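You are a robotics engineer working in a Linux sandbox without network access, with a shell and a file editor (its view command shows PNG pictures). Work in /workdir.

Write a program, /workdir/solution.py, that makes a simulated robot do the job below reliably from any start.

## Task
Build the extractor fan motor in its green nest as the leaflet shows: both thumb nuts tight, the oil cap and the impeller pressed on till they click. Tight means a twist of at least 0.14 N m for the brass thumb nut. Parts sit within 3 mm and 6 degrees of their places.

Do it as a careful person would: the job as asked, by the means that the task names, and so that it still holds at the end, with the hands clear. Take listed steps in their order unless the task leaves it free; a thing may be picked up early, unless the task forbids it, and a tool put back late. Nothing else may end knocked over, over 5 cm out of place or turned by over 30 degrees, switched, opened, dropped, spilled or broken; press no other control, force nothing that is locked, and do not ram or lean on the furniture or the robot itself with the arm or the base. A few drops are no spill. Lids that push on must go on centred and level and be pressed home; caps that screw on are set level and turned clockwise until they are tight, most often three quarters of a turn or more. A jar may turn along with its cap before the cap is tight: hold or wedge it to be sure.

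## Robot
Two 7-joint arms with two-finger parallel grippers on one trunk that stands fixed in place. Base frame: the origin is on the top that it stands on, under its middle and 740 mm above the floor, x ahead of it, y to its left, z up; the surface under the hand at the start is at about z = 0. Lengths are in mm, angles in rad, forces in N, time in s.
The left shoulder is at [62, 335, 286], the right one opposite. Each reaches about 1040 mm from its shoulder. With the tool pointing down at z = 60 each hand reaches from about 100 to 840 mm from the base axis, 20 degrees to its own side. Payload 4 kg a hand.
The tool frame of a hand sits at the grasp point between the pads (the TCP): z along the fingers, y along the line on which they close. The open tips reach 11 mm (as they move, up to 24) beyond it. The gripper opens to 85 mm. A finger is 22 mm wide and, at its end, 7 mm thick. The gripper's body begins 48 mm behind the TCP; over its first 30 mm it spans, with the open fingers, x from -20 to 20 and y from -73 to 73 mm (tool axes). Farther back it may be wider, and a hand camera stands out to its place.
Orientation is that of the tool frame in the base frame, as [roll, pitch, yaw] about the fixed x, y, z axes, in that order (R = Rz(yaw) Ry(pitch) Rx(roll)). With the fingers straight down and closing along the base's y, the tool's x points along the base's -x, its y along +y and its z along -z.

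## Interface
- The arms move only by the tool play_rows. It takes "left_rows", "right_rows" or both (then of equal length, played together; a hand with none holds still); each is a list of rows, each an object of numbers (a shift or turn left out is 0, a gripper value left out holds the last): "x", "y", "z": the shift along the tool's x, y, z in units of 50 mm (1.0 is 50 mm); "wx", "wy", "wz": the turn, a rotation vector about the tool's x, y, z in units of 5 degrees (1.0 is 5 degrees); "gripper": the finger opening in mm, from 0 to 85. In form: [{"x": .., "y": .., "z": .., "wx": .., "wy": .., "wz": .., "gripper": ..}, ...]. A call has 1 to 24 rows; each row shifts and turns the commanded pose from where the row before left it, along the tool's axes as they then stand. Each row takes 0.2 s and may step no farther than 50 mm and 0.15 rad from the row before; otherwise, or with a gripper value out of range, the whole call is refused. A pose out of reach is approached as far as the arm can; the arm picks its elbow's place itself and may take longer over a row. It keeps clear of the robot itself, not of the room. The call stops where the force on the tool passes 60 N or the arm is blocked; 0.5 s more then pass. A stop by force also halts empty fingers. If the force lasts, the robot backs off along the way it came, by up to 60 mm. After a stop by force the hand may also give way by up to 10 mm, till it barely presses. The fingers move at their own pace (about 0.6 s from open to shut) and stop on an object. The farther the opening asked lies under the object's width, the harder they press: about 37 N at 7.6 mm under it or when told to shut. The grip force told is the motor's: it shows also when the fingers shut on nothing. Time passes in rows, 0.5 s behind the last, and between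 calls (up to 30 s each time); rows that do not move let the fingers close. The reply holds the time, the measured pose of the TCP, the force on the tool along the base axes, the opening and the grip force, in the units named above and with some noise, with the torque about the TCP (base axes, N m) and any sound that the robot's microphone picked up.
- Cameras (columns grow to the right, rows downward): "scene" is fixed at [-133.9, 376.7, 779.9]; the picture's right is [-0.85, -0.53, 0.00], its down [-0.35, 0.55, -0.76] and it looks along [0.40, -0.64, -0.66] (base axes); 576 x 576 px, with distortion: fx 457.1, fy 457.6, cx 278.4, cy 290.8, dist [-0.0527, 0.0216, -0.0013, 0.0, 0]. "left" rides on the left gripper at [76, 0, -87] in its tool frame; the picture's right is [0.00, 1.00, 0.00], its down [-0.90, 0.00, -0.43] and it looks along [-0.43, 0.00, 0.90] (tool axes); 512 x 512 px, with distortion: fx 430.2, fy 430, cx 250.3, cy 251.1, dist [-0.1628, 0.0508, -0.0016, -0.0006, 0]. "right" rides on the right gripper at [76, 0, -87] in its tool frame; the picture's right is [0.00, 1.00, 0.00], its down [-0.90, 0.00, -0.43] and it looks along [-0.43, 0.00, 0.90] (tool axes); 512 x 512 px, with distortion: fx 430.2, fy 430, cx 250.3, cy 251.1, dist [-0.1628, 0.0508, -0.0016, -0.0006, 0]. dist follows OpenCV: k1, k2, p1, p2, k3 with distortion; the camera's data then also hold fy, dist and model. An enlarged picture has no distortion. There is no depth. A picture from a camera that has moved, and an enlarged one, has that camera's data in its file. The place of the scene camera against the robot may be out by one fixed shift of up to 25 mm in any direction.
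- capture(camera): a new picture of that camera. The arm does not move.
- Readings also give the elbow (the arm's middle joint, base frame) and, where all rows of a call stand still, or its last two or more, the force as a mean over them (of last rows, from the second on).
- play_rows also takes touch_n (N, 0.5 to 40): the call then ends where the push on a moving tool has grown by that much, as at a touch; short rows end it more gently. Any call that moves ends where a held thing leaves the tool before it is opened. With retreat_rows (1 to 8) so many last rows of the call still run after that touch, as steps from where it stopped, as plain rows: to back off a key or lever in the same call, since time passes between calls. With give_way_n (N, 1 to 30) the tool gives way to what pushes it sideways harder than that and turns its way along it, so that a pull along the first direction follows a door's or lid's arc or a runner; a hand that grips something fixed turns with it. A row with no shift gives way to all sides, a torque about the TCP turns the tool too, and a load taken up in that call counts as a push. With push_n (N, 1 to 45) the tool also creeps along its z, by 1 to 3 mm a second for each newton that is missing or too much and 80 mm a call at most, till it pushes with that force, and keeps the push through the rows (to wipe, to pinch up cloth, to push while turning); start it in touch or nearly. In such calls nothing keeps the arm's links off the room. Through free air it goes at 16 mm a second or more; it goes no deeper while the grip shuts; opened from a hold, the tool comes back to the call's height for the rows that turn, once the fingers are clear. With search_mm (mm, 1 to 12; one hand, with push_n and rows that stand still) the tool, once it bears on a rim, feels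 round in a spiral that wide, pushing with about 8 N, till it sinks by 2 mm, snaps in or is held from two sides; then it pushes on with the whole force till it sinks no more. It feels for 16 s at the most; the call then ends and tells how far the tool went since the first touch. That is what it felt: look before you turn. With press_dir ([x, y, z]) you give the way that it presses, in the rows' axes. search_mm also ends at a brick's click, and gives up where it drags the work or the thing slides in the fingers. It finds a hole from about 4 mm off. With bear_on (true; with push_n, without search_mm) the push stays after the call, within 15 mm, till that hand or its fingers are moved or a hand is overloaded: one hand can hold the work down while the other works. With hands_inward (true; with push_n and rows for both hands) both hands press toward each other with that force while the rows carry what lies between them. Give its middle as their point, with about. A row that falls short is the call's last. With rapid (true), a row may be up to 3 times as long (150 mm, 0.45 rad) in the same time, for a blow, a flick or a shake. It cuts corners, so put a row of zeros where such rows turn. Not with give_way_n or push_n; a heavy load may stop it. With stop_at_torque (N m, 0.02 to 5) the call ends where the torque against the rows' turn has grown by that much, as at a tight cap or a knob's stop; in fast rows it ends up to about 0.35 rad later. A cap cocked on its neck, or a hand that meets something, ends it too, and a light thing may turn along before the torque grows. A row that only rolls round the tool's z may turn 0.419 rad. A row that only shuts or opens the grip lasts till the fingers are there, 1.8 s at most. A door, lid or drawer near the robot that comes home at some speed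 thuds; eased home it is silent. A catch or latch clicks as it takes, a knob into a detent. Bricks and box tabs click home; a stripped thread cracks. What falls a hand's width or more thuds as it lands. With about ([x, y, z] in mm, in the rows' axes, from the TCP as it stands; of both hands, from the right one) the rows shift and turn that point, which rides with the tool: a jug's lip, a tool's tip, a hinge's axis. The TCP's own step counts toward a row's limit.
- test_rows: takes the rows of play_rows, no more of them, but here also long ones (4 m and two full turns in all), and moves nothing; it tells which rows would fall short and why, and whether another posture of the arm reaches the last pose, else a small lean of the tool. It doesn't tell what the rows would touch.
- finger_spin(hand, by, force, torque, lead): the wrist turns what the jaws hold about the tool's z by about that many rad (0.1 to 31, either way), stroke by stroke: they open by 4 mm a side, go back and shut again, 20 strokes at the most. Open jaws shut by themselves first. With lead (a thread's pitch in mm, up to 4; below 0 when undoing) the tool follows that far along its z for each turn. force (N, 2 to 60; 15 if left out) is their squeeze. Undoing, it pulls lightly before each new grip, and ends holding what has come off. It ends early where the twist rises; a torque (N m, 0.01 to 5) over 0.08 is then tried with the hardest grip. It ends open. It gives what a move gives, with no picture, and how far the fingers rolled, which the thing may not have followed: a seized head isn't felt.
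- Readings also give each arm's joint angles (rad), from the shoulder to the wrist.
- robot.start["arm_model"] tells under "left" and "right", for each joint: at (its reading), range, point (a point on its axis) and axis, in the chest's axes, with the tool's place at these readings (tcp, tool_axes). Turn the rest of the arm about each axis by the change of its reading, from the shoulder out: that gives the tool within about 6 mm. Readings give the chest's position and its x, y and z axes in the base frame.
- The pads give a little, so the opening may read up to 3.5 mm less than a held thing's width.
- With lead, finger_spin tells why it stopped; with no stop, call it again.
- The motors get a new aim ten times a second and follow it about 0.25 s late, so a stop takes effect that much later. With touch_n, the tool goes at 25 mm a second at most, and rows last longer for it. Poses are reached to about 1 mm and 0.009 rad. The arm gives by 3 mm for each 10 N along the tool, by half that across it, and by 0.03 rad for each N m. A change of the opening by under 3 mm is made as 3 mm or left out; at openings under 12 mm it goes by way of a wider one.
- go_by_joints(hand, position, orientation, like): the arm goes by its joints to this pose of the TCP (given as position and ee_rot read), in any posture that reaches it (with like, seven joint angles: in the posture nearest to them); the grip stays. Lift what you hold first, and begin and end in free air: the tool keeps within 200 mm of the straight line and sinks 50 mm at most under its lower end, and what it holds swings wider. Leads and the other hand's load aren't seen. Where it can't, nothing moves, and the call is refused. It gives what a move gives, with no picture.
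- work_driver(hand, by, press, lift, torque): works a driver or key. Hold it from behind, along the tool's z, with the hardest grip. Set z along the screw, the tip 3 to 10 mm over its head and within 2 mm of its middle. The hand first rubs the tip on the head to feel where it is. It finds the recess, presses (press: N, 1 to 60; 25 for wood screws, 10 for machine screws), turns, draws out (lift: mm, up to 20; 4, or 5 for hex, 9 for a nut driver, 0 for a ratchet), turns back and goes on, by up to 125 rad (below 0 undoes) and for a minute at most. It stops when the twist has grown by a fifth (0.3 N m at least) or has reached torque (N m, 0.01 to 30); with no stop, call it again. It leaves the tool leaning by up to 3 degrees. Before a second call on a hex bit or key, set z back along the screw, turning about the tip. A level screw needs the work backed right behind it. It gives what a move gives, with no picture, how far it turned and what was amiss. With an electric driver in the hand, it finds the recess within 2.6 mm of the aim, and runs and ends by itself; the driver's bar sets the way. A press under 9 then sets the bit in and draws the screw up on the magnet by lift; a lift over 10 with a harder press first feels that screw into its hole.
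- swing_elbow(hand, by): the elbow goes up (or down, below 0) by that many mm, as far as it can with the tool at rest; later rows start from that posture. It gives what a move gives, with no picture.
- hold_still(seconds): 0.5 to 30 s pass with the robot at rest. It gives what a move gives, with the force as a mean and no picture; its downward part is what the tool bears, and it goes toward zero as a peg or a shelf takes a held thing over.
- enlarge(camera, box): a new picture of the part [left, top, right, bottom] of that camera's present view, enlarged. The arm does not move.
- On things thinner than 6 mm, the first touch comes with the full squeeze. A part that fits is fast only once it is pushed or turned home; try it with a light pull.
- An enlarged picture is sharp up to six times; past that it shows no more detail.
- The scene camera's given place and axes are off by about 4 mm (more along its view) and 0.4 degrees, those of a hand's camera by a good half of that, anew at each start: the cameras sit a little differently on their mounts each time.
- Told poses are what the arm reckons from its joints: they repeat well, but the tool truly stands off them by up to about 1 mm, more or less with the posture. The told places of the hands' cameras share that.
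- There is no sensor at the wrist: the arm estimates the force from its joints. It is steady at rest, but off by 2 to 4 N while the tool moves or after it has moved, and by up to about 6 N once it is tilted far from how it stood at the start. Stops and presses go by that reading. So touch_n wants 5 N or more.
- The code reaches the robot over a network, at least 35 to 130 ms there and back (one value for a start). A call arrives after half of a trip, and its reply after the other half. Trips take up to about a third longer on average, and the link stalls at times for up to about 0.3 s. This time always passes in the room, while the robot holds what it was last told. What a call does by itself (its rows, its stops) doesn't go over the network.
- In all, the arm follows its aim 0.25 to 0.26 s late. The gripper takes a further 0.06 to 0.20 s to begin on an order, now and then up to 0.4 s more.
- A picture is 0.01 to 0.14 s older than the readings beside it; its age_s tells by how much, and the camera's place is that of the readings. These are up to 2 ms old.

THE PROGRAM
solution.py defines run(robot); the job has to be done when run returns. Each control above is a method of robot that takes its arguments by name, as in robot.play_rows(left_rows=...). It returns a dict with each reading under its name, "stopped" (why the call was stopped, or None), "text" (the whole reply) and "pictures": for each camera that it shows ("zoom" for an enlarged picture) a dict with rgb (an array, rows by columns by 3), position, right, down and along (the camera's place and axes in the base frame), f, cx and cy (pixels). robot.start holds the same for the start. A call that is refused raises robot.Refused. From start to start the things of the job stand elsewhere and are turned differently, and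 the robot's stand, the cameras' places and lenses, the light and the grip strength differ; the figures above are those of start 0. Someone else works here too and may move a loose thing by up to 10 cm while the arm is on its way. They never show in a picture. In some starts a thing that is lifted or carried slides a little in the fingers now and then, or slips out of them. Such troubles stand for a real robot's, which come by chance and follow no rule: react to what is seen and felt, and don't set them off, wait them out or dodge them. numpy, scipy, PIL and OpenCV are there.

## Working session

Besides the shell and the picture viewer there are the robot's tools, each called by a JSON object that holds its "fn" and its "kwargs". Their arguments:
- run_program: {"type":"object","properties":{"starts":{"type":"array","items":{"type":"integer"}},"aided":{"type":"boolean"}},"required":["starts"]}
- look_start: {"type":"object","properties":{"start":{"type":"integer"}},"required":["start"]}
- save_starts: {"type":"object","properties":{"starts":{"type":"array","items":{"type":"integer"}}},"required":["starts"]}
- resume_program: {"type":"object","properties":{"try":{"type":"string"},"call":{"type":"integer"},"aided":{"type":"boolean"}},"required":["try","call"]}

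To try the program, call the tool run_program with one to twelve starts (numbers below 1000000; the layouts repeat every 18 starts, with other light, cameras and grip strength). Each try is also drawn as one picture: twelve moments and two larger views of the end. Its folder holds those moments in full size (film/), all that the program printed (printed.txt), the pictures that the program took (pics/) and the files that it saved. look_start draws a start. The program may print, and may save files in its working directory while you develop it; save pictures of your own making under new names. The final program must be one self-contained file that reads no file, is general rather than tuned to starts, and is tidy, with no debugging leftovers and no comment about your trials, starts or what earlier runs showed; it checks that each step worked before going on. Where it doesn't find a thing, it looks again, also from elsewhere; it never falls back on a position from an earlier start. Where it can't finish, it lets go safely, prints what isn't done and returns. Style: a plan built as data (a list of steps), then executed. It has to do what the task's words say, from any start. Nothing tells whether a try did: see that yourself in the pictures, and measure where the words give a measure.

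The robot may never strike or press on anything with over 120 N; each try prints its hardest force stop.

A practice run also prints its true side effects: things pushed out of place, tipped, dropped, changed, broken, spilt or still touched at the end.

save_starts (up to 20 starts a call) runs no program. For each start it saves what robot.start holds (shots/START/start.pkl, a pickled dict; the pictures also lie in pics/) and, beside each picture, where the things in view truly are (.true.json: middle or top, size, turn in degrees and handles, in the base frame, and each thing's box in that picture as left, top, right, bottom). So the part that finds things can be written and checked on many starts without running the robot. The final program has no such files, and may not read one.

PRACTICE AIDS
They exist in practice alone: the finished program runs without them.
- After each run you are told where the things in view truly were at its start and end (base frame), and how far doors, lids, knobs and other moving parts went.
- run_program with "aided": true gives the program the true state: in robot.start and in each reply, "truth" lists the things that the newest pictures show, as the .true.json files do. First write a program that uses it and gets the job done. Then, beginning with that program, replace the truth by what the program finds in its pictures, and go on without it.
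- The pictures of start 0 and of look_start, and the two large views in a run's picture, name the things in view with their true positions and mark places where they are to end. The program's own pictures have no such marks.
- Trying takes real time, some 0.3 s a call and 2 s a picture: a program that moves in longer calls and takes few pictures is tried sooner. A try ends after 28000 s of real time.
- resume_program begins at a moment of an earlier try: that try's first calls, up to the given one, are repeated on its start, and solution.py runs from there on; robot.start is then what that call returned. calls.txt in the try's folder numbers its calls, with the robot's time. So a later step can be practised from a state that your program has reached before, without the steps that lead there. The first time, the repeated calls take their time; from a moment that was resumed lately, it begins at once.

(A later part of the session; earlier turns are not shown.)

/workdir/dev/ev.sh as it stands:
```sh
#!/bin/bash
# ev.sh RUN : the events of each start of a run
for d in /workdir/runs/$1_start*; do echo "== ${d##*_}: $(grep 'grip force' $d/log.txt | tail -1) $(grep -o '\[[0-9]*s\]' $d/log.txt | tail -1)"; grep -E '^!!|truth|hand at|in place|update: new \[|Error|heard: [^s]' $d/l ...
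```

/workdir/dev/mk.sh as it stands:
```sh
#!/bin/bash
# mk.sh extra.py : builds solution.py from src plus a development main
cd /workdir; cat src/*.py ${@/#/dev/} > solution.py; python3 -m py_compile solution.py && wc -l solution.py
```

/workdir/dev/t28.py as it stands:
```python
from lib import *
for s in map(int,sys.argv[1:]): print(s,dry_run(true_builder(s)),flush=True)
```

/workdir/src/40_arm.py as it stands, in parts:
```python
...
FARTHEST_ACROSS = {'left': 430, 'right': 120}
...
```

```bash
cd /workdir
cat src/*.py > backup/solution_043.py; dev/mk.sh dbg.py full.py; cd dev; OMP_NUM_THREADS=1 timeout 560 python3 t28.py 2>&1 | tail -20 | cut -c1-200
```

```text
2268 solution.py
```

```bash
cd /workdir/dev; cat t28.py; (OMP_NUM_THREADS=1 timeout 560 python3 t28.py 0 1 8 9 15 > /tmp/a.txt 2>&1 &  OMP_NUM_THREADS=1 timeout 560 python3 t28.py 2 3 4 12 14 17 11 > /tmp/b.txt 2>&1; wait); cat /tmp/a.txt /tmp/b.txt | cut -c1-200
```

```text
from lib import *
for s in map(int,sys.argv[1:]): print(s,dry_run(true_builder(s)),flush=True)
0  brac:r0 bush:r0 core:r0 coil:r35>r0 roto:r0 spac:r0 brac:r18 nut:l0 nut:r0 bush:r0 ring:r0 cap:l0 impe:r0
1  brac:r10* bush:r0 core:r10 coil:r0 roto:r0 spac:r26>r0 brac:r0 nut:l0 nut:r35>r0 bush:r18>r0 ring:r35>r0 cap:r0 impe:r0
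8  brac:r0 bush:r0 core:r35>r0 coil:r0 roto:r0 spac:r0 brac:r18 nut:r0 nut:r0 bush:r0 ring:r0 cap:r0 impe:r0
9  brac:r35*>r0 bush:r0 core:r0 coil:l0 roto:r10 spac:l0 brac:r0 nut:r0 nut:r35>r0 bush:r0 ring:r0 cap:r18>r0 impe:r0
15  brac:r0 bush:l0 core:l18 coil:r0 roto:r0 spac:r0 brac:l18 nut:r0 nut:r0 bush:r0 ring:r0 cap:r18>r0 impe:r0
2  brac:l18* bush:r0 core:r0 coil:l0 roto:r0 spac:r0 brac:r0 nut:r0 nut:r18>r0 bush:r0 ring:r0 cap:r10>r0 impe:r0
3  brac:r0* bush:r10 core:r0 coil:r35>l0 roto:r0 spac:r0 brac:r35>r0 nut:r0 nut:r26>r0 bush:r0 ring:r0 cap:r0 impe:r0
4  brac:l10* bush:r0 core:r0 coil:l0 roto:r0 spac:l0 brac:r0* nut:r0 nut:r18>r0 bush:r0 ring:r0 cap:r0 impe:r0
12  brac:r0* bush:r0 core:r0 coil:r0 roto:r0 spac:r10>r0 brac:l18* nut:l0 nut:r0 bush:r0 ring:l0 cap:r0 impe:r0
14  brac:r18* bush:r0 core:r0 coil:r0 roto:r10 spac:l0 brac:l10 nut:r0 nut:r0 bush:r0 ring:r0 cap:r0 impe:r0
17  brac:r0 bush:r0 core:r0 coil:r0 roto:r0 spac:r0 brac:r18 nut:r0 nut:r18>r0 bush:r10>r0 ring:r0 cap:r35>r0 impe:r0
11  brac:FAIL(list index out of range) bush:r0 core:r18 coil:r0>r0 roto:r0 spac:r0 brac:l18 nut:r0 nut:r10>r0 bush:FAIL(list index out of range) ring:r35>r0 cap:r0 impe:r0
```

{"fn": "run_program", "kwargs": {"starts": [307,401,402,403,404,405,407,408,409,411,415,418], "aided": true}}

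```text
start 307: the program ran to its end; ended at 1023 s after 583 calls; force stops 0; side effects: none; picture: runs/044_start307/film.png
truly, at the start (base frame, mm): studded bracket middle [116.0, -162.0, 36.0], turned -87.0 degrees; bronze bush middle [373.0, 75.0, 9.0], turned 66.0 degrees; stator core middle [140.0, 11.0, 8.0], turned 77.0 degrees; field coil middle [257.0, 56.0, 17.0], turned -13.0 degrees; small cage rotor middle [325.0, 40.0, 48.0], turned 34.0 degrees; shaft spacer middle [73.0, -180.0, 5.0], turned 178.0 degrees; bridge bracket middle [259.0, -140.0, 14.0], turned -110.0 degrees; bronze bush middle [165.0, -200.0, 9.0], turned 96.0 degrees; felt oil ring middle [134.0, -310.0, 4.0], turned 72.0 degrees; brass thumb nut middle [227.0, -229.0, 10.0], turned 35.0 degrees; brass thumb nut middle [185.0, -251.0, 10.0], turned 153.0 degrees; oil cap middle [268.0, -20.0, 10.0], turned 164.0 degrees; impeller middle [420.0, -303.0, 12.0], turned -54.0 degrees; yellow duster middle [471.0, -728.0, 21.0], its own corners [[562.0, -643.0, 1.0], [478.0, -707.0, 2.0], [534.0, -849.0, 1.0], [363.0, -685.0, 1.0]], 25% lying open; extractor motor leaflet middle [618.0, -159.0, 133.0], turned -92.0 degrees; rotor block middle [470.0, -105.0, 10.0], turned -90.0 degrees
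truly, at the end (base frame, mm): studded bracket middle [325.0, -155.0, 46.0], turned -90.0 degrees; bronze bush middle [326.0, -155.0, 78.0], turned 70.0 degrees; stator core middle [338.0, -155.0, 44.0], turned -89.0 degrees; field coil middle [367.0, -155.0, 46.0], turned -89.0 degrees; small cage rotor middle [326.0, -156.0, 64.0], turned -11.0 degrees; bridge bracket middle [325.0, -155.0, 65.0], turned -89.0 degrees; brass thumb nut middle [325.0, -187.0, 81.0], turned 36.0 degrees; brass thumb nut middle [325.0, -123.0, 81.0], turned 126.0 degrees; oil cap middle [325.0, -155.0, 89.0], turned -176.0 degrees; impeller middle [327.0, -156.0, 111.0], turned -17.0 degrees; domed wire guard middle [355.0, 227.0, 30.0], turned -90.0 degrees; centre cap middle [200.0, 170.0, 10.0], turned -90.0 degrees; small fan motor middle [511.0, 320.0, 60.0], turned -90.0 degrees; chrome trim ring middle [515.0, 210.0, 5.0], turned -90.0 degrees; yellow duster middle [471.0, -728.0, 21.0], its own corners [[562.0, -643.0, 1.0], [478.0, -707.0, 2.0], [534.0, -849.0, 1.0], [363.0, -685.0, 1.0]], 25% lying open

start 401: the program ran to its end; ended at 974 s after 580 calls; force stops 0; side effects: none; picture: runs/044_start401/film.png
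truly, at the start (base frame, mm): studded bracket middle [277.0, -209.0, 36.0], turned 66.0 degrees; bronze bush middle [485.0, -297.0, 9.0], turned 93.0 degrees; stator core middle [201.0, -428.0, 8.0], turned -131.0 degrees; field coil middle [355.0, -246.0, 17.0], turned 9.0 degrees; small cage rotor middle [340.0, -510.0, 48.0], turned -70.0 degrees; shaft spacer middle [417.0, -277.0, 5.0], turned -59.0 degrees; bridge bracket middle [332.0, -569.0, 14.0], turned 10.0 degrees; bronze bush middle [286.0, -350.0, 9.0], turned -16.0 degrees; felt oil ring middle [189.0, -577.0, 4.0], turned -129.0 degrees; brass thumb nut middle [465.0, -482.0, 10.0], turned -21.0 degrees; brass thumb nut middle [100.0, -572.0, 10.0], turned 144.0 degrees; oil cap middle [107.0, -470.0, 10.0], turned 80.0 degrees; impeller middle [513.0, -495.0, 12.0], turned -91.0 degrees; domed wire guard middle [405.0, -23.0, 30.0], turned -90.0 degrees; push-on retainer middle [250.0, -6.0, 8.0], turned -90.0 degrees; centre cap middle [250.0, -80.0, 10.0], turned -90.0 degrees
truly, at the end (base frame, mm): studded bracket middle [375.0, -405.0, 46.0], turned 90.0 degrees; stator core middle [388.0, -405.0, 44.0], turned -90.0 degrees; field coil middle [416.0, -404.0, 46.0], turned -91.0 degrees; small cage rotor middle [375.0, -404.0, 64.0], turned -36.0 degrees; bridge bracket middle [375.0, -405.0, 65.0], turned -90.0 degrees; brass thumb nut middle [375.0, -437.0, 81.0], turned 150.0 degrees; brass thumb nut middle [375.0, -373.0, 81.0], turned -91.0 degrees; oil cap middle [375.0, -405.0, 89.0], turned 57.0 degrees; impeller middle [375.0, -406.0, 111.0], turned -89.0 degrees; push-on retainer middle [250.0, 135.0, 8.0], turned -90.0 degrees; push-on retainer middle [250.0, 88.0, 8.0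], turned -90.0 degrees

start 402: the program ran to its end; ended at 722 s after 460 calls; force stops 0; side effects: none; picture: runs/044_start402/film.png
truly, at the start (base frame, mm): studded bracket middle [283.0, -88.0, 36.0], turned 68.0 degrees; bronze bush middle [249.0, -376.0, 9.0], turned 117.0 degrees; stator core middle [371.0, -89.0, 8.0], turned -114.0 degrees; field coil middle [206.0, -224.0, 17.0], turned -121.0 degrees; small cage rotor middle [539.0, -157.0, 48.0], turned -35.0 degrees; shaft spacer middle [286.0, -292.0, 5.0], turned -177.0 degrees; bridge bracket middle [386.0, -208.0, 14.0], turned 40.0 degrees; bronze bush middle [120.0, -412.0, 9.0], turned 148.0 degrees; felt oil ring middle [480.0, -353.0, 4.0], turned -178.0 degrees; brass thumb nut middle [355.0, -448.0, 10.0], turned -178.0 degrees; brass thumb nut middle [555.0, -355.0, 10.0], turned -25.0 degrees; oil cap middle [151.0, -352.0, 10.0], turned 103.0 degrees; impeller middle [532.0, -439.0, 12.0], turned -167.0 degrees; domed wire guard middle [405.0, 77.0, 30.0], turned -90.0 degrees; yellow duster middle [521.0, -878.0, 21.0], its own corners [[612.0, -792.0, 1.0], [529.0, -857.0, 2.0], [585.0, -998.0, 1.0], [414.0, -835.0, 1.0]], 25% lying open; centre cap middle [250.0, 20.0, 10.0], turned -90.0 degrees
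truly, at the end (base frame, mm): studded bracket middle [376.0, -305.0, 46.0], turned 90.0 degrees; stator core middle [388.0, -305.0, 44.0], turned -90.0 degrees; field coil middle [416.0, -306.0, 46.0], turned -90.0 degrees; small cage rotor middle [376.0, -305.0, 64.0], turned -34.0 degrees; shaft spacer middle [376.0, -305.0, 60.0], turned 113.0 degrees; bridge bracket middle [375.0, -305.0, 65.0], turned -90.0 degrees; felt oil ring middle [376.0, -305.0, 91.0], turned -180.0 degrees; brass thumb nut middle [375.0, -337.0, 81.0], turned 85.0 degrees; brass thumb nut middle [375.0, -273.0, 81.0], turned 66.0 degrees; oil cap middle [375.0, -305.0, 89.0], turned 180.0 degrees; impeller middle [374.0, -306.0, 111.0], turned -161.0 degrees; push-on retainer middle [250.0, 235.0, 8.0], turned -90.0 degrees; push-on retainer middle [250.0, 188.0, 8.0], turned -90.0 degrees; steel clamp disc middle [250.0, 365.0, 6.0], turned -90.0 degrees; push-on retainer middle [250.0, 141.0, 8.0], turned -90.0 degrees; propeller hub middle [250.0, 445.0, 7.0], turned -90.0 degrees

start 403: the program ran to its end; ended at 737 s after 455 calls; force stops 0; side effects: none; picture: runs/044_start403/film.png
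truly, at the start (base frame, mm): studded bracket middle [247.0, -34.0, 36.0], turned -174.0 degrees; bronze bush middle [154.0, -278.0, 9.0], turned 55.0 degrees; stator core middle [342.0, -164.0, 8.0], turned 44.0 degrees; field coil middle [359.0, -73.0, 17.0], turned 4.0 degrees; small cage rotor middle [245.0, -121.0, 48.0], turned 62.0 degrees; shaft spacer middle [499.0, -303.0, 5.0], turned 114.0 degrees; bridge bracket middle [239.0, -442.0, 14.0], turned 102.0 degrees; bronze bush middle [193.0, -218.0, 9.0], turned -35.0 degrees; felt oil ring middle [462.0, -158.0, 4.0], turned -58.0 degrees; brass thumb nut middle [547.0, -315.0, 10.0], turned -12.0 degrees; brass thumb nut middle [302.0, -292.0, 10.0], turned -37.0 degrees; oil cap middle [112.0, -452.0, 10.0], turned 178.0 degrees; impeller middle [451.0, -473.0, 12.0], turned 6.0 degrees; chrome trim ring middle [565.0, 60.0, 5.0], turned -90.0 degrees; domed wire guard middle [405.0, 77.0, 30.0], turned -90.0 degrees; rotor block middle [520.0, -255.0, 10.0], turned -90.0 degrees
truly, at the end (base frame, mm): studded bracket middle [375.0, -305.0, 46.0], turned -90.0 degrees; stator core middle [388.0, -305.0, 44.0], turned -90.0 degrees; field coil middle [416.0, -306.0, 46.0], turned -91.0 degrees; small cage rotor middle [375.0, -305.0, 64.0], turned 9.0 degrees; shaft spacer middle [375.0, -305.0, 60.0], turned 39.0 degrees; bridge bracket middle [375.0, -305.0, 65.0], turned 90.0 degrees; felt oil ring middle [375.0, -305.0, 91.0], turned -72.0 degrees; brass thumb nut middle [375.0, -337.0, 81.0], turned -65.0 degrees; brass thumb nut middle [375.0, -273.0, 81.0], turned 29.0 degrees; oil cap middle [375.0, -305.0, 89.0], turned -63.0 degrees; impeller middle [376.0, -304.0, 111.0], turned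 55.0 degrees; push-on retainer middle [250.0, 188.0, 8.0], turned -90.0 degrees; push-on retainer middle [250.0, 141.0, 8.0], turned -90.0 degrees; domed wire guard middle [405.0, 77.0, 30.0], turned -90.0 degrees; push-on retainer middle [250.0, 94.0, 8.0], turned -90.0 degrees

start 404: the program ran to its end; ended at 699 s after 437 calls; force stops 0; side effects: none; picture: runs/044_start404/film.png
truly, at the start (base frame, mm): studded bracket middle [230.0, 25.0, 36.0], turned 94.0 degrees; bronze bush middle [161.0, -101.0, 9.0], turned 169.0 degrees; stator core middle [98.0, -189.0, 8.0], turned -111.0 degrees; field coil middle [460.0, 52.0, 17.0], turned 6.0 degrees; small cage rotor middle [426.0, -12.0, 48.0], turned 71.0 degrees; shaft spacer middle [343.0, 18.0, 5.0], turned -3.0 degrees; bridge bracket middle [203.0, -225.0, 14.0], turned -92.0 degrees; bronze bush middle [311.0, -305.0, 9.0], turned -105.0 degrees; felt oil ring middle [490.0, -347.0, 4.0], turned 140.0 degrees; brass thumb nut middle [226.0, -140.0, 10.0], turned -94.0 degrees; brass thumb nut middle [307.0, -44.0, 10.0], turned 76.0 degrees; oil cap middle [265.0, -185.0, 10.0], turned -88.0 degrees; impeller middle [482.0, -231.0, 12.0], turned -93.0 degrees; extractor motor leaflet middle [652.0, -127.0, 133.0], turned -91.0 degrees; rotor block middle [470.0, -105.0, 10.0], turned -90.0 degrees; chrome trim ring middle [515.0, 210.0, 5.0], turned -90.0 degrees
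truly, at the end (base frame, mm): studded bracket middle [325.0, -155.0, 46.0], turned 89.0 degrees; stator core middle [338.0, -154.0, 44.0], turned -90.0 degrees; field coil middle [366.0, -154.0, 46.0], turned -90.0 degrees; small cage rotor middle [325.0, -154.0, 64.0], turned 38.0 degrees; bridge bracket middle [325.0, -155.0, 65.0], turned -90.0 degrees; brass thumb nut middle [325.0, -187.0, 81.0], turned -106.0 degrees; brass thumb nut middle [325.0, -123.0, 81.0], turned 32.0 degrees; oil cap middle [325.0, -155.0, 89.0], turned 3.0 degrees; impeller middle [325.0, -156.0, 111.0], turned -89.0 degrees; domed wire guard middle [355.0, 227.0, 30.0], turned -90.0 degrees; centre cap middle [200.0, 170.0, 10.0], turned -90.0 degrees; chrome trim ring middle [515.0, 210.0, 5.0], turned -90.0 degrees; yellow duster middle [471.0, -728.0, 21.0], its own corners [[562.0, -642.0, 1.0], [478.0, -707.0, 2.0], [535.0, -848.0, 1.0], [363.0, -685.0, 1.0]], 25% lying open

start 405: the program ran to its end; ended at 828 s after 488 calls; force stops 0; side effects: none; picture: runs/044_start405/film.png
truly, at the start (base frame, mm): studded bracket middle [73.0, -241.0, 36.0], turned -173.0 degrees; bronze bush middle [430.0, -21.0, 9.0], turned 151.0 degrees; stator core middle [297.0, 2.0, 8.0], turned 95.0 degrees; field coil middle [381.0, 86.0, 17.0], turned 115.0 degrees; small cage rotor middle [254.0, -253.0, 48.0], turned 0.0 degrees; shaft spacer middle [310.0, -315.0, 5.0], turned -59.0 degrees; bridge bracket middle [184.0, -72.0, 14.0], turned -46.0 degrees; bronze bush middle [396.0, -286.0, 9.0], turned -142.0 degrees; felt oil ring middle [374.0, -27.0, 4.0], turned 75.0 degrees; brass thumb nut middle [146.0, -261.0, 10.0], turned 1.0 degrees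; brass thumb nut middle [352.0, -338.0, 10.0], turned -139.0 degrees; oil cap middle [220.0, -330.0, 10.0], turned 4.0 degrees; impeller middle [480.0, -250.0, 12.0], turned -102.0 degrees; yellow duster middle [471.0, -728.0, 21.0], its own corners [[562.0, -643.0, 1.0], [478.0, -707.0, 2.0], [534.0, -849.0, 1.0], [363.0, -685.0, 1.0]], 25% lying open; rotor block middle [470.0, -105.0, 10.0], turned -90.0 degrees; extractor motor leaflet middle [660.0, -140.0, 133.0], turned -93.0 degrees
truly, at the end (base frame, mm): studded bracket middle [325.0, -155.0, 46.0], turned -90.0 degrees; bronze bush middle [325.0, -154.0, 78.0], turned 155.0 degrees; stator core middle [338.0, -154.0, 44.0], turned -90.0 degrees; field coil middle [366.0, -154.0, 46.0], turned -90.0 degrees; small cage rotor middle [325.0, -154.0, 64.0], turned -16.0 degrees; shaft spacer middle [325.0, -155.0, 60.0], turned -27.0 degrees; bridge bracket middle [325.0, -154.0, 65.0], turned -90.0 degrees; bronze bush middle [325.0, -154.0, 22.0], turned -87.0 degrees; felt oil ring middle [325.0, -154.0, 91.0], turned 29.0 degrees; brass thumb nut middle [325.0, -123.0, 81.0], turned -125.0 degrees; brass thumb nut middle [325.0, -187.0, 81.0], turned -99.0 degrees; oil cap middle [325.0, -154.0, 89.0], turned 62.0 degrees; impeller middle [325.0, -156.0, 111.0], turned -89.0 degrees; domed wire guard middle [355.0, 227.0, 30.0], turned -90.0 degrees; push-on retainer middle [200.0, 291.0, 8.0], turned -90.0 degrees; push-on retainer middle [200.0, 244.0, 8.0], turned -90.0 degrees

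start 407: the program ran to its end; ended at 743 s after 465 calls; force stops 0; side effects: none; picture: runs/044_start407/film.png
truly, at the start (base frame, mm): studded bracket middle [94.0, -226.0, 36.0], turned -51.0 degrees; bronze bush middle [435.0, -236.0, 9.0], turned 114.0 degrees; stator core middle [214.0, -188.0, 8.0], turned -20.0 degrees; field coil middle [327.0, -126.0, 17.0], turned 96.0 degrees; small cage rotor middle [501.0, -551.0, 48.0], turned 34.0 degrees; shaft spacer middle [380.0, -213.0, 5.0], turned -120.0 degrees; bridge bracket middle [178.0, -314.0, 14.0], turned -177.0 degrees; bronze bush middle [218.0, -552.0, 9.0], turned -3.0 degrees; felt oil ring middle [255.0, -316.0, 4.0], turned -36.0 degrees; brass thumb nut middle [257.0, -450.0, 10.0], turned 50.0 degrees; brass thumb nut middle [376.0, -559.0, 10.0], turned 26.0 degrees; oil cap middle [311.0, -192.0, 10.0], turned -68.0 degrees; impeller middle [479.0, -436.0, 12.0], turned -71.0 degrees; domed wire guard middle [355.0, 27.0, 30.0], turned -90.0 degrees; chrome trim ring middle [515.0, 10.0, 5.0], turned -90.0 degrees; centre cap middle [200.0, -30.0, 10.0], turned -90.0 degrees
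truly, at the end (base frame, mm): studded bracket middle [325.0, -355.0, 46.0], turned -91.0 degrees; bronze bush middle [325.0, -355.0, 22.0], turned 29.0 degrees; stator core middle [338.0, -355.0, 44.0], turned -90.0 degrees; field coil middle [366.0, -356.0, 46.0], turned -90.0 degrees; small cage rotor middle [325.0, -355.0, 64.0], turned 62.0 degrees; shaft spacer middle [326.0, -355.0, 60.0], turned -131.0 degrees; bridge bracket middle [325.0, -355.0, 65.0], turned -90.0 degrees; brass thumb nut middle [325.0, -323.0, 81.0], turned 105.0 degrees; brass thumb nut middle [325.0, -387.0, 81.0], turned -15.0 degrees; oil cap middle [325.0, -355.0, 89.0], turned -151.0 degrees; impeller middle [325.0, -357.0, 111.0], turned -84.0 degrees; push-on retainer middle [200.0, 138.0, 8.0], turned -90.0 degrees; motor shell middle [511.0, 235.0, 20.0], turned -90.0 degrees; push-on retainer middle [200.0, 91.0, 8.0], turned -90.0 degrees; domed wire guard middle [355.0, 27.0, 30.0], turned -90.0 degrees; small fan motor middle [511.0, 120.0, 60.0], turned -90.0 degrees

start 408: the program ran to its end; ended at 796 s after 469 calls; force stops 0; side effects: none; picture: runs/044_start408/film.png
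truly, at the start (base frame, mm): studded bracket middle [137.0, -11.0, 36.0], turned 11.0 degrees; bronze bush middle [410.0, -312.0, 9.0], turned 6.0 degrees; stator core middle [350.0, -80.0, 8.0], turned 86.0 degrees; field coil middle [442.0, -103.0, 17.0], turned 174.0 degrees; small cage rotor middle [326.0, -306.0, 48.0], turned 91.0 degrees; shaft spacer middle [283.0, -371.0, 5.0], turned 144.0 degrees; bridge bracket middle [141.0, -246.0, 14.0], turned 96.0 degrees; bronze bush middle [310.0, 52.0, 9.0], turned -100.0 degrees; felt oil ring middle [291.0, -265.0, 4.0], turned 76.0 degrees; brass thumb nut middle [284.0, -227.0, 10.0], turned 2.0 degrees; brass thumb nut middle [359.0, -370.0, 10.0], turned -135.0 degrees; oil cap middle [242.0, -136.0, 10.0], turned -65.0 degrees; impeller middle [502.0, -318.0, 12.0], turned -158.0 degrees; yellow duster middle [521.0, -778.0, 21.0], its own corners [[612.0, -692.0, 1.0], [528.0, -757.0, 2.0], [585.0, -898.0, 1.0], [413.0, -735.0, 1.0]], 25% lying open; rotor block middle [520.0, -155.0, 10.0], turned -90.0 degrees; domed wire guard middle [405.0, 177.0, 30.0], turned -90.0 degrees
truly, at the end (base frame, mm): studded bracket middle [375.0, -205.0, 46.0], turned -91.0 degrees; stator core middle [388.0, -205.0, 44.0], turned -90.0 degrees; field coil middle [416.0, -205.0, 46.0], turned -90.0 degrees; small cage rotor middle [375.0, -205.0, 64.0], turned 105.0 degrees; bridge bracket middle [375.0, -205.0, 65.0], turned -90.0 degrees; bronze bush middle [375.0, -205.0, 78.0], turned -115.0 degrees; brass thumb nut middle [375.0, -237.0, 81.0], turned -42.0 degrees; brass thumb nut middle [375.0, -173.0, 81.0], turned -90.0 degrees; oil cap middle [375.0, -205.0, 89.0], turned -5.0 degrees; impeller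 middle [373.0, -205.0, 111.0], turned -161.0 degrees; domed wire guard middle [405.0, 177.0, 30.0], turned -90.0 degrees; push-on retainer middle [250.0, 241.0, 8.0], turned -90.0 degrees; push-on retainer middle [250.0, 194.0, 8.0], turned -90.0 degrees; centre cap middle [250.0, 120.0, 10.0], turned -90.0 degrees; small fan motor middle [561.0, 270.0, 60.0], turned -90.0 degrees

start 409: the program ran to its end; ended at 725 s after 457 calls; force stops 0; side effects: none; picture: runs/044_start409/film.png
truly, at the start (base frame, mm): studded bracket middle [200.0, -192.0, 36.0], turned 45.0 degrees; bronze bush middle [463.0, -336.0, 9.0], turned -24.0 degrees; stator core middle [287.0, -84.0, 8.0], turned -9.0 degrees; field coil middle [460.0, -142.0, 17.0], turned -146.0 degrees; small cage rotor middle [529.0, -169.0, 48.0], turned 24.0 degrees; shaft spacer middle [307.0, -279.0, 5.0], turned 95.0 degrees; bridge bracket middle [425.0, -204.0, 14.0], turned 178.0 degrees; bronze bush middle [480.0, -65.0, 9.0], turned 145.0 degrees; felt oil ring middle [303.0, -318.0, 4.0], turned 24.0 degrees; brass thumb nut middle [181.0, -394.0, 10.0], turned -130.0 degrees; brass thumb nut middle [291.0, -382.0, 10.0], turned 60.0 degrees; oil cap middle [240.0, -338.0, 10.0], turned -61.0 degrees; impeller middle [524.0, -440.0, 12.0], turned 177.0 degrees; domed wire guard middle [405.0, 77.0, 30.0], turned -90.0 degrees; centre cap middle [250.0, 20.0, 10.0], turned -90.0 degrees; push-on retainer middle [250.0, 94.0, 8.0], turned -90.0 degrees
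truly, at the end (base frame, mm): studded bracket middle [375.0, -305.0, 46.0], turned 90.0 degrees; stator core middle [388.0, -305.0, 44.0], turned -90.0 degrees; field coil middle [416.0, -305.0, 46.0], turned -89.0 degrees; small cage rotor middle [375.0, -305.0, 64.0], turned 10.0 degrees; bridge bracket middle [375.0, -305.0, 65.0], turned -90.0 degrees; bronze bush middle [375.0, -305.0, 78.0], turned 157.0 degrees; brass thumb nut middle [375.0, -273.0, 81.0], turned -60.0 degrees; brass thumb nut middle [375.0, -337.0, 81.0], turned -50.0 degrees; oil cap middle [375.0, -305.0, 89.0], turned -53.0 degrees; impeller middle [373.0, -305.0, 111.0], turned -161.0 degrees; push-on retainer middle [250.0, 188.0, 8.0], turned -90.0 degrees; push-on retainer middle [250.0, 141.0, 8.0], turned -90.0 degrees; domed wire guard middle [405.0, 77.0, 30.0], turned -90.0 degrees; push-on retainer middle [250.0, 94.0, 8.0], turned -90.0 degrees

start 411: the program ran to its end; ended at 791 s after 489 calls; force stops 0; side effects: none; picture: runs/044_start411/film.png
truly, at the start (base frame, mm): studded bracket middle [288.0, -51.0, 36.0], turned -7.0 degrees; bronze bush middle [153.0, 73.0, 9.0], turned 53.0 degrees; stator core middle [106.0, -156.0, 8.0], turned -172.0 degrees; field coil middle [405.0, 20.0, 17.0], turned 21.0 degrees; small cage rotor middle [214.0, -131.0, 48.0], turned 0.0 degrees; shaft spacer middle [258.0, -157.0, 5.0], turned 64.0 degrees; bridge bracket middle [125.0, -251.0, 14.0], turned -15.0 degrees; bronze bush middle [241.0, 104.0, 9.0], turned -82.0 degrees; felt oil ring middle [413.0, -144.0, 4.0], turned 159.0 degrees; brass thumb nut middle [350.0, -257.0, 10.0], turned -142.0 degrees; brass thumb nut middle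 [368.0, -355.0, 10.0], turned 176.0 degrees; oil cap middle [212.0, -268.0, 10.0], turned -87.0 degrees; impeller middle [448.0, -238.0, 12.0], turned -37.0 degrees; extractor motor leaflet middle [645.0, -125.0, 133.0], turned -95.0 degrees; rotor block middle [470.0, -105.0, 10.0], turned -90.0 degrees; domed wire guard middle [355.0, 227.0, 30.0], turned -90.0 degrees
truly, at the end (base frame, mm): studded bracket middle [325.0, -155.0, 46.0], turned 90.0 degrees; stator core middle [338.0, -155.0, 44.0], turned -90.0 degrees; field coil middle [366.0, -154.0, 46.0], turned -90.0 degrees; small cage rotor middle [325.0, -155.0, 64.0], turned -46.0 degrees; bridge bracket middle [325.0, -155.0, 65.0], turned -90.0 degrees; felt oil ring middle [325.0, -155.0, 91.0], turned 149.0 degrees; brass thumb nut middle [325.0, -187.0, 81.0], turned -22.0 degrees; brass thumb nut middle [325.0, -123.0, 81.0], turned -62.0 degrees; oil cap middle [325.0, -155.0, 89.0], turned -27.0 degrees; impeller middle [326.0, -155.0, 111.0], turned -17.0 degrees; domed wire guard middle [355.0, 227.0, 30.0], turned -90.0 degrees; push-on retainer middle [200.0, 244.0, 8.0], turned -90.0 degrees; centre cap middle [200.0, 170.0, 10.0], turned -90.0 degrees; small fan motor middle [511.0, 320.0, 60.0], turned -90.0 degrees; chrome trim ring middle [515.0, 210.0, 5.0], turned -90.0 degrees; yellow duster middle [471.0, -728.0, 21.0], its own corners [[562.0, -642.0, 1.0], [478.0, -707.0, 2.0], [535.0, -848.0, 1.0], [363.0, -685.0, 1.0]], 25% lying open

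start 415: the program ran to its end; ended at 794 s after 476 calls; force stops 0; side effects: none; picture: runs/044_start415/film.png
truly, at the start (base frame, mm): studded bracket middle [116.0, -162.0, 36.0], turned -87.0 degrees; bronze bush middle [372.0, 75.0, 9.0], turned 66.0 degrees; stator core middle [140.0, 11.0, 8.0], turned 77.0 degrees; field coil middle [257.0, 57.0, 17.0], turned -13.0 degrees; small cage rotor middle [325.0, 40.0, 48.0], turned 34.0 degrees; shaft spacer middle [73.0, -180.0, 5.0], turned 178.0 degrees; bridge bracket middle [259.0, -140.0, 14.0], turned -110.0 degrees; bronze bush middle [165.0, -200.0, 9.0], turned 96.0 degrees; felt oil ring middle [135.0, -310.0, 4.0], turned 73.0 degrees; brass thumb nut middle [227.0, -229.0, 10.0], turned 35.0 degrees; brass thumb nut middle [185.0, -251.0, 10.0], turned 153.0 degrees; oil cap middle [268.0, -20.0, 10.0], turned 164.0 degrees; impeller middle [420.0, -302.0, 12.0], turned -53.0 degrees; extractor motor leaflet middle [618.0, -159.0, 133.0], turned -92.0 degrees; rotor block middle [470.0, -105.0, 10.0], turned -90.0 degrees; chrome trim ring middle [515.0, 210.0, 5.0], turned -90.0 degrees
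truly, at the end (base frame, mm): studded bracket middle [325.0, -155.0, 46.0], turned -90.0 degrees; stator core middle [338.0, -155.0, 44.0], turned -90.0 degrees; field coil middle [366.0, -156.0, 46.0], turned -90.0 degrees; small cage rotor middle [325.0, -155.0, 64.0], turned -10.0 degrees; bridge bracket middle [325.0, -155.0, 65.0], turned -90.0 degrees; brass thumb nut middle [325.0, -187.0, 81.0], turned 38.0 degrees; brass thumb nut middle [325.0, -123.0, 81.0], turned 129.0 degrees; oil cap middle [325.0, -155.0, 89.0], turned 175.0 degrees; impeller middle [327.0, -155.0, 111.0], turned -17.0 degrees; domed wire guard middle [355.0, 227.0, 30.0], turned -90.0 degrees; chrome trim ring middle [515.0, 210.0, 5.0], turned -90.0 degrees; yellow duster middle [471.0, -728.0, 21.0], its own corners [[562.0, -642.0, 1.0], [478.0, -707.0, 2.0], [535.0, -848.0, 1.0], [363.0, -685.0, 1.0]], 25% lying open

start 418: the program ran to its end; ended at 777 s after 462 calls; force stops 0; side effects: none; picture: runs/044_start418/film.png
truly, at the start (base frame, mm): studded bracket middle [176.0, -299.0, 36.0], turned -156.0 degrees; bronze bush middle [482.0, -21.0, 9.0], turned 23.0 degrees; stator core middle [288.0, -29.0, 8.0], turned -89.0 degrees; field coil middle [367.0, -66.0, 17.0], turned 111.0 degrees; small cage rotor middle [557.0, -214.0, 48.0], turned 93.0 degrees; shaft spacer middle [251.0, -342.0, 5.0], turned -25.0 degrees; bridge bracket middle [366.0, -287.0, 14.0], turned 170.0 degrees; bronze bush middle [288.0, -213.0, 9.0], turned 102.0 degrees; felt oil ring middle [468.0, -185.0, 4.0], turned -24.0 degrees; brass thumb nut middle [228.0, -393.0, 10.0], turned 129.0 degrees; brass thumb nut middle [533.0, -267.0, 10.0], turned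 -124.0 degrees; oil cap middle [314.0, -360.0, 10.0], turned 88.0 degrees; impeller middle [501.0, -355.0, 12.0], turned -176.0 degrees; rotor block middle [520.0, -155.0, 10.0], turned -90.0 degrees; domed wire guard middle [405.0, 177.0, 30.0], turned -90.0 degrees; centre cap middle [250.0, 120.0, 10.0], turned -90.0 degrees
truly, at the end (base frame, mm): studded bracket middle [375.0, -205.0, 46.0], turned -90.0 degrees; bronze bush middle [376.0, -204.0, 78.0], turned 33.0 degrees; stator core middle [388.0, -204.0, 44.0], turned -89.0 degrees; field coil middle [417.0, -204.0, 46.0], turned -89.0 degrees; small cage rotor middle [375.0, -204.0, 64.0], turned 94.0 degrees; bridge bracket middle [376.0, -204.0, 65.0], turned -89.0 degrees; bronze bush middle [375.0, -204.0, 22.0], turned 136.0 degrees; felt oil ring middle [376.0, -204.0, 91.0], turned -36.0 degrees; brass thumb nut middle [375.0, -173.0, 81.0], turned -167.0 degrees; brass thumb nut middle [375.0, -237.0, 81.0], turned -93.0 degrees; oil cap middle [375.0, -204.0, 89.0], turned 147.0 degrees; impeller middle [374.0, -205.0, 111.0], turned -161.0 degrees; domed wire guard middle [405.0, 177.0, 30.0], turned -90.0 degrees; centre cap middle [250.0, 120.0, 10.0], turned -90.0 degrees; steel clamp disc middle [250.0, 465.0, 6.0], turned -90.0 degrees; small fan motor middle [561.0, 270.0, 60.0], turned -90.0 degrees
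```

```bash
cd /workdir; dev/ev.sh 044; wc -l src/*.py
```

```text
== start307:    grip force 33.5 [1823s]
!! stator core: the right arm was stopped: stopped in row 5 (right hand): the held thing left the tool; the commanded pose is now the measured one
   hand at [153.3   8.5  50.3]
  update: new [('shaft spacer', [73.0, -180.0, 5.0], 0), ('stator core', [142.0, 11.0, 8.0], 0)] gone [] missing []
   truth {('stator core', 141.0, 10.0, 8.0, 0)}
!! stator core: the right arm was stopped: stopped in row 12 (right hand): the held thing left the tool; the commanded pose is now the measured one
   hand at [236.8 -42.2 132.5]
  update: new [('oil cap', [294.0, -44.0, 9.0], 0), ('stator core', [240.0, -27.0, 8.0], 0)] gone ['oil cap'] missing []
   truth {('stator core', 238.0, -26.0, 8.0, 0)}
!! The motor is built.
== start401:    grip force 36.8 [1781s]
!! first thumb nut: the right arm was stopped: stopped in row 5 (right hand): the held thing left the tool; the commanded pose is now the measured one
   hand at [ 279.2 -560.2   59.7]
  update: new [('thumb nut', [322.0, -545.0, 9.0], 0)] gone [] missing ['thumb nut']
   truth {('brass thumb nut', 465.0, -482.0, 10.0, 90), ('brass thumb nut', 320.0, -543.0, 10.0, 180)}
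!! The motor is built.
== start402:    grip force 32.7 [1482s]
!! The motor is built.
== start403:    grip force 32.5 [1483s]
!! The motor is built.
== start404:    grip force 37.6 [1453s]
!! The motor is built.
== start405:    grip force 33.0 [1598s]
!! second thumb nut: the thumb nut is no longer where it was
   hand at [ 164.5 -232.    74.5]
  update: new [('thumb nut', [179.0, -227.0, 10.0], 0)] gone [] missing []
   truth {('brass thumb nut', 325.0, -187.0, 81.0, 0), ('brass thumb nut', 178.0, -227.0, 10.0, 0)}
!! The motor is built.
== start407:    grip force 32.3 [1531s]
!! The motor is built.
== start408:    grip force 29.4 [1537s]
!! lower bush: the bronze bush is no longer where it was
   hand at [ 410.8 -311.4   85.9]
  update: new [('bronze bush', [409.0, -367.0, 8.0], 0)] gone [] missing []
   truth {('bronze bush', 310.0, 52.0, 9.0, 0), ('bronze bush', 408.0, -367.0, 9.0, 0)}
!! The motor is built.
== start409:    grip force 36.0 [1467s]
!! The motor is built.
== start411:    grip force 35.2 [1565s]
!! spacer: the fingers did not close on the shaft spacer as they should
   hand at [ 258.9 -155.5   70.9]
  update: new [('shaft spacer', [250.0, -218.0, 4.0], 0)] gone [] missing []
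   truth {('shaft spacer', 249.0, -219.0, 5.0, 0)}
!! The motor is built.
== start415:    grip force 36.8 [1543s]
!! The motor is built.
== start418:    grip force 36.8 [1565s]
!! The motor is built.
    13 src/00_head.py
   281 src/10_geometry.py
   215 src/20_parts.py
   219 src/30_vision.py
   391 src/35_finding.py
   205 src/40_arm.py
   221 src/50_grasping.py
   558 src/60_building.py
  2103 total
```

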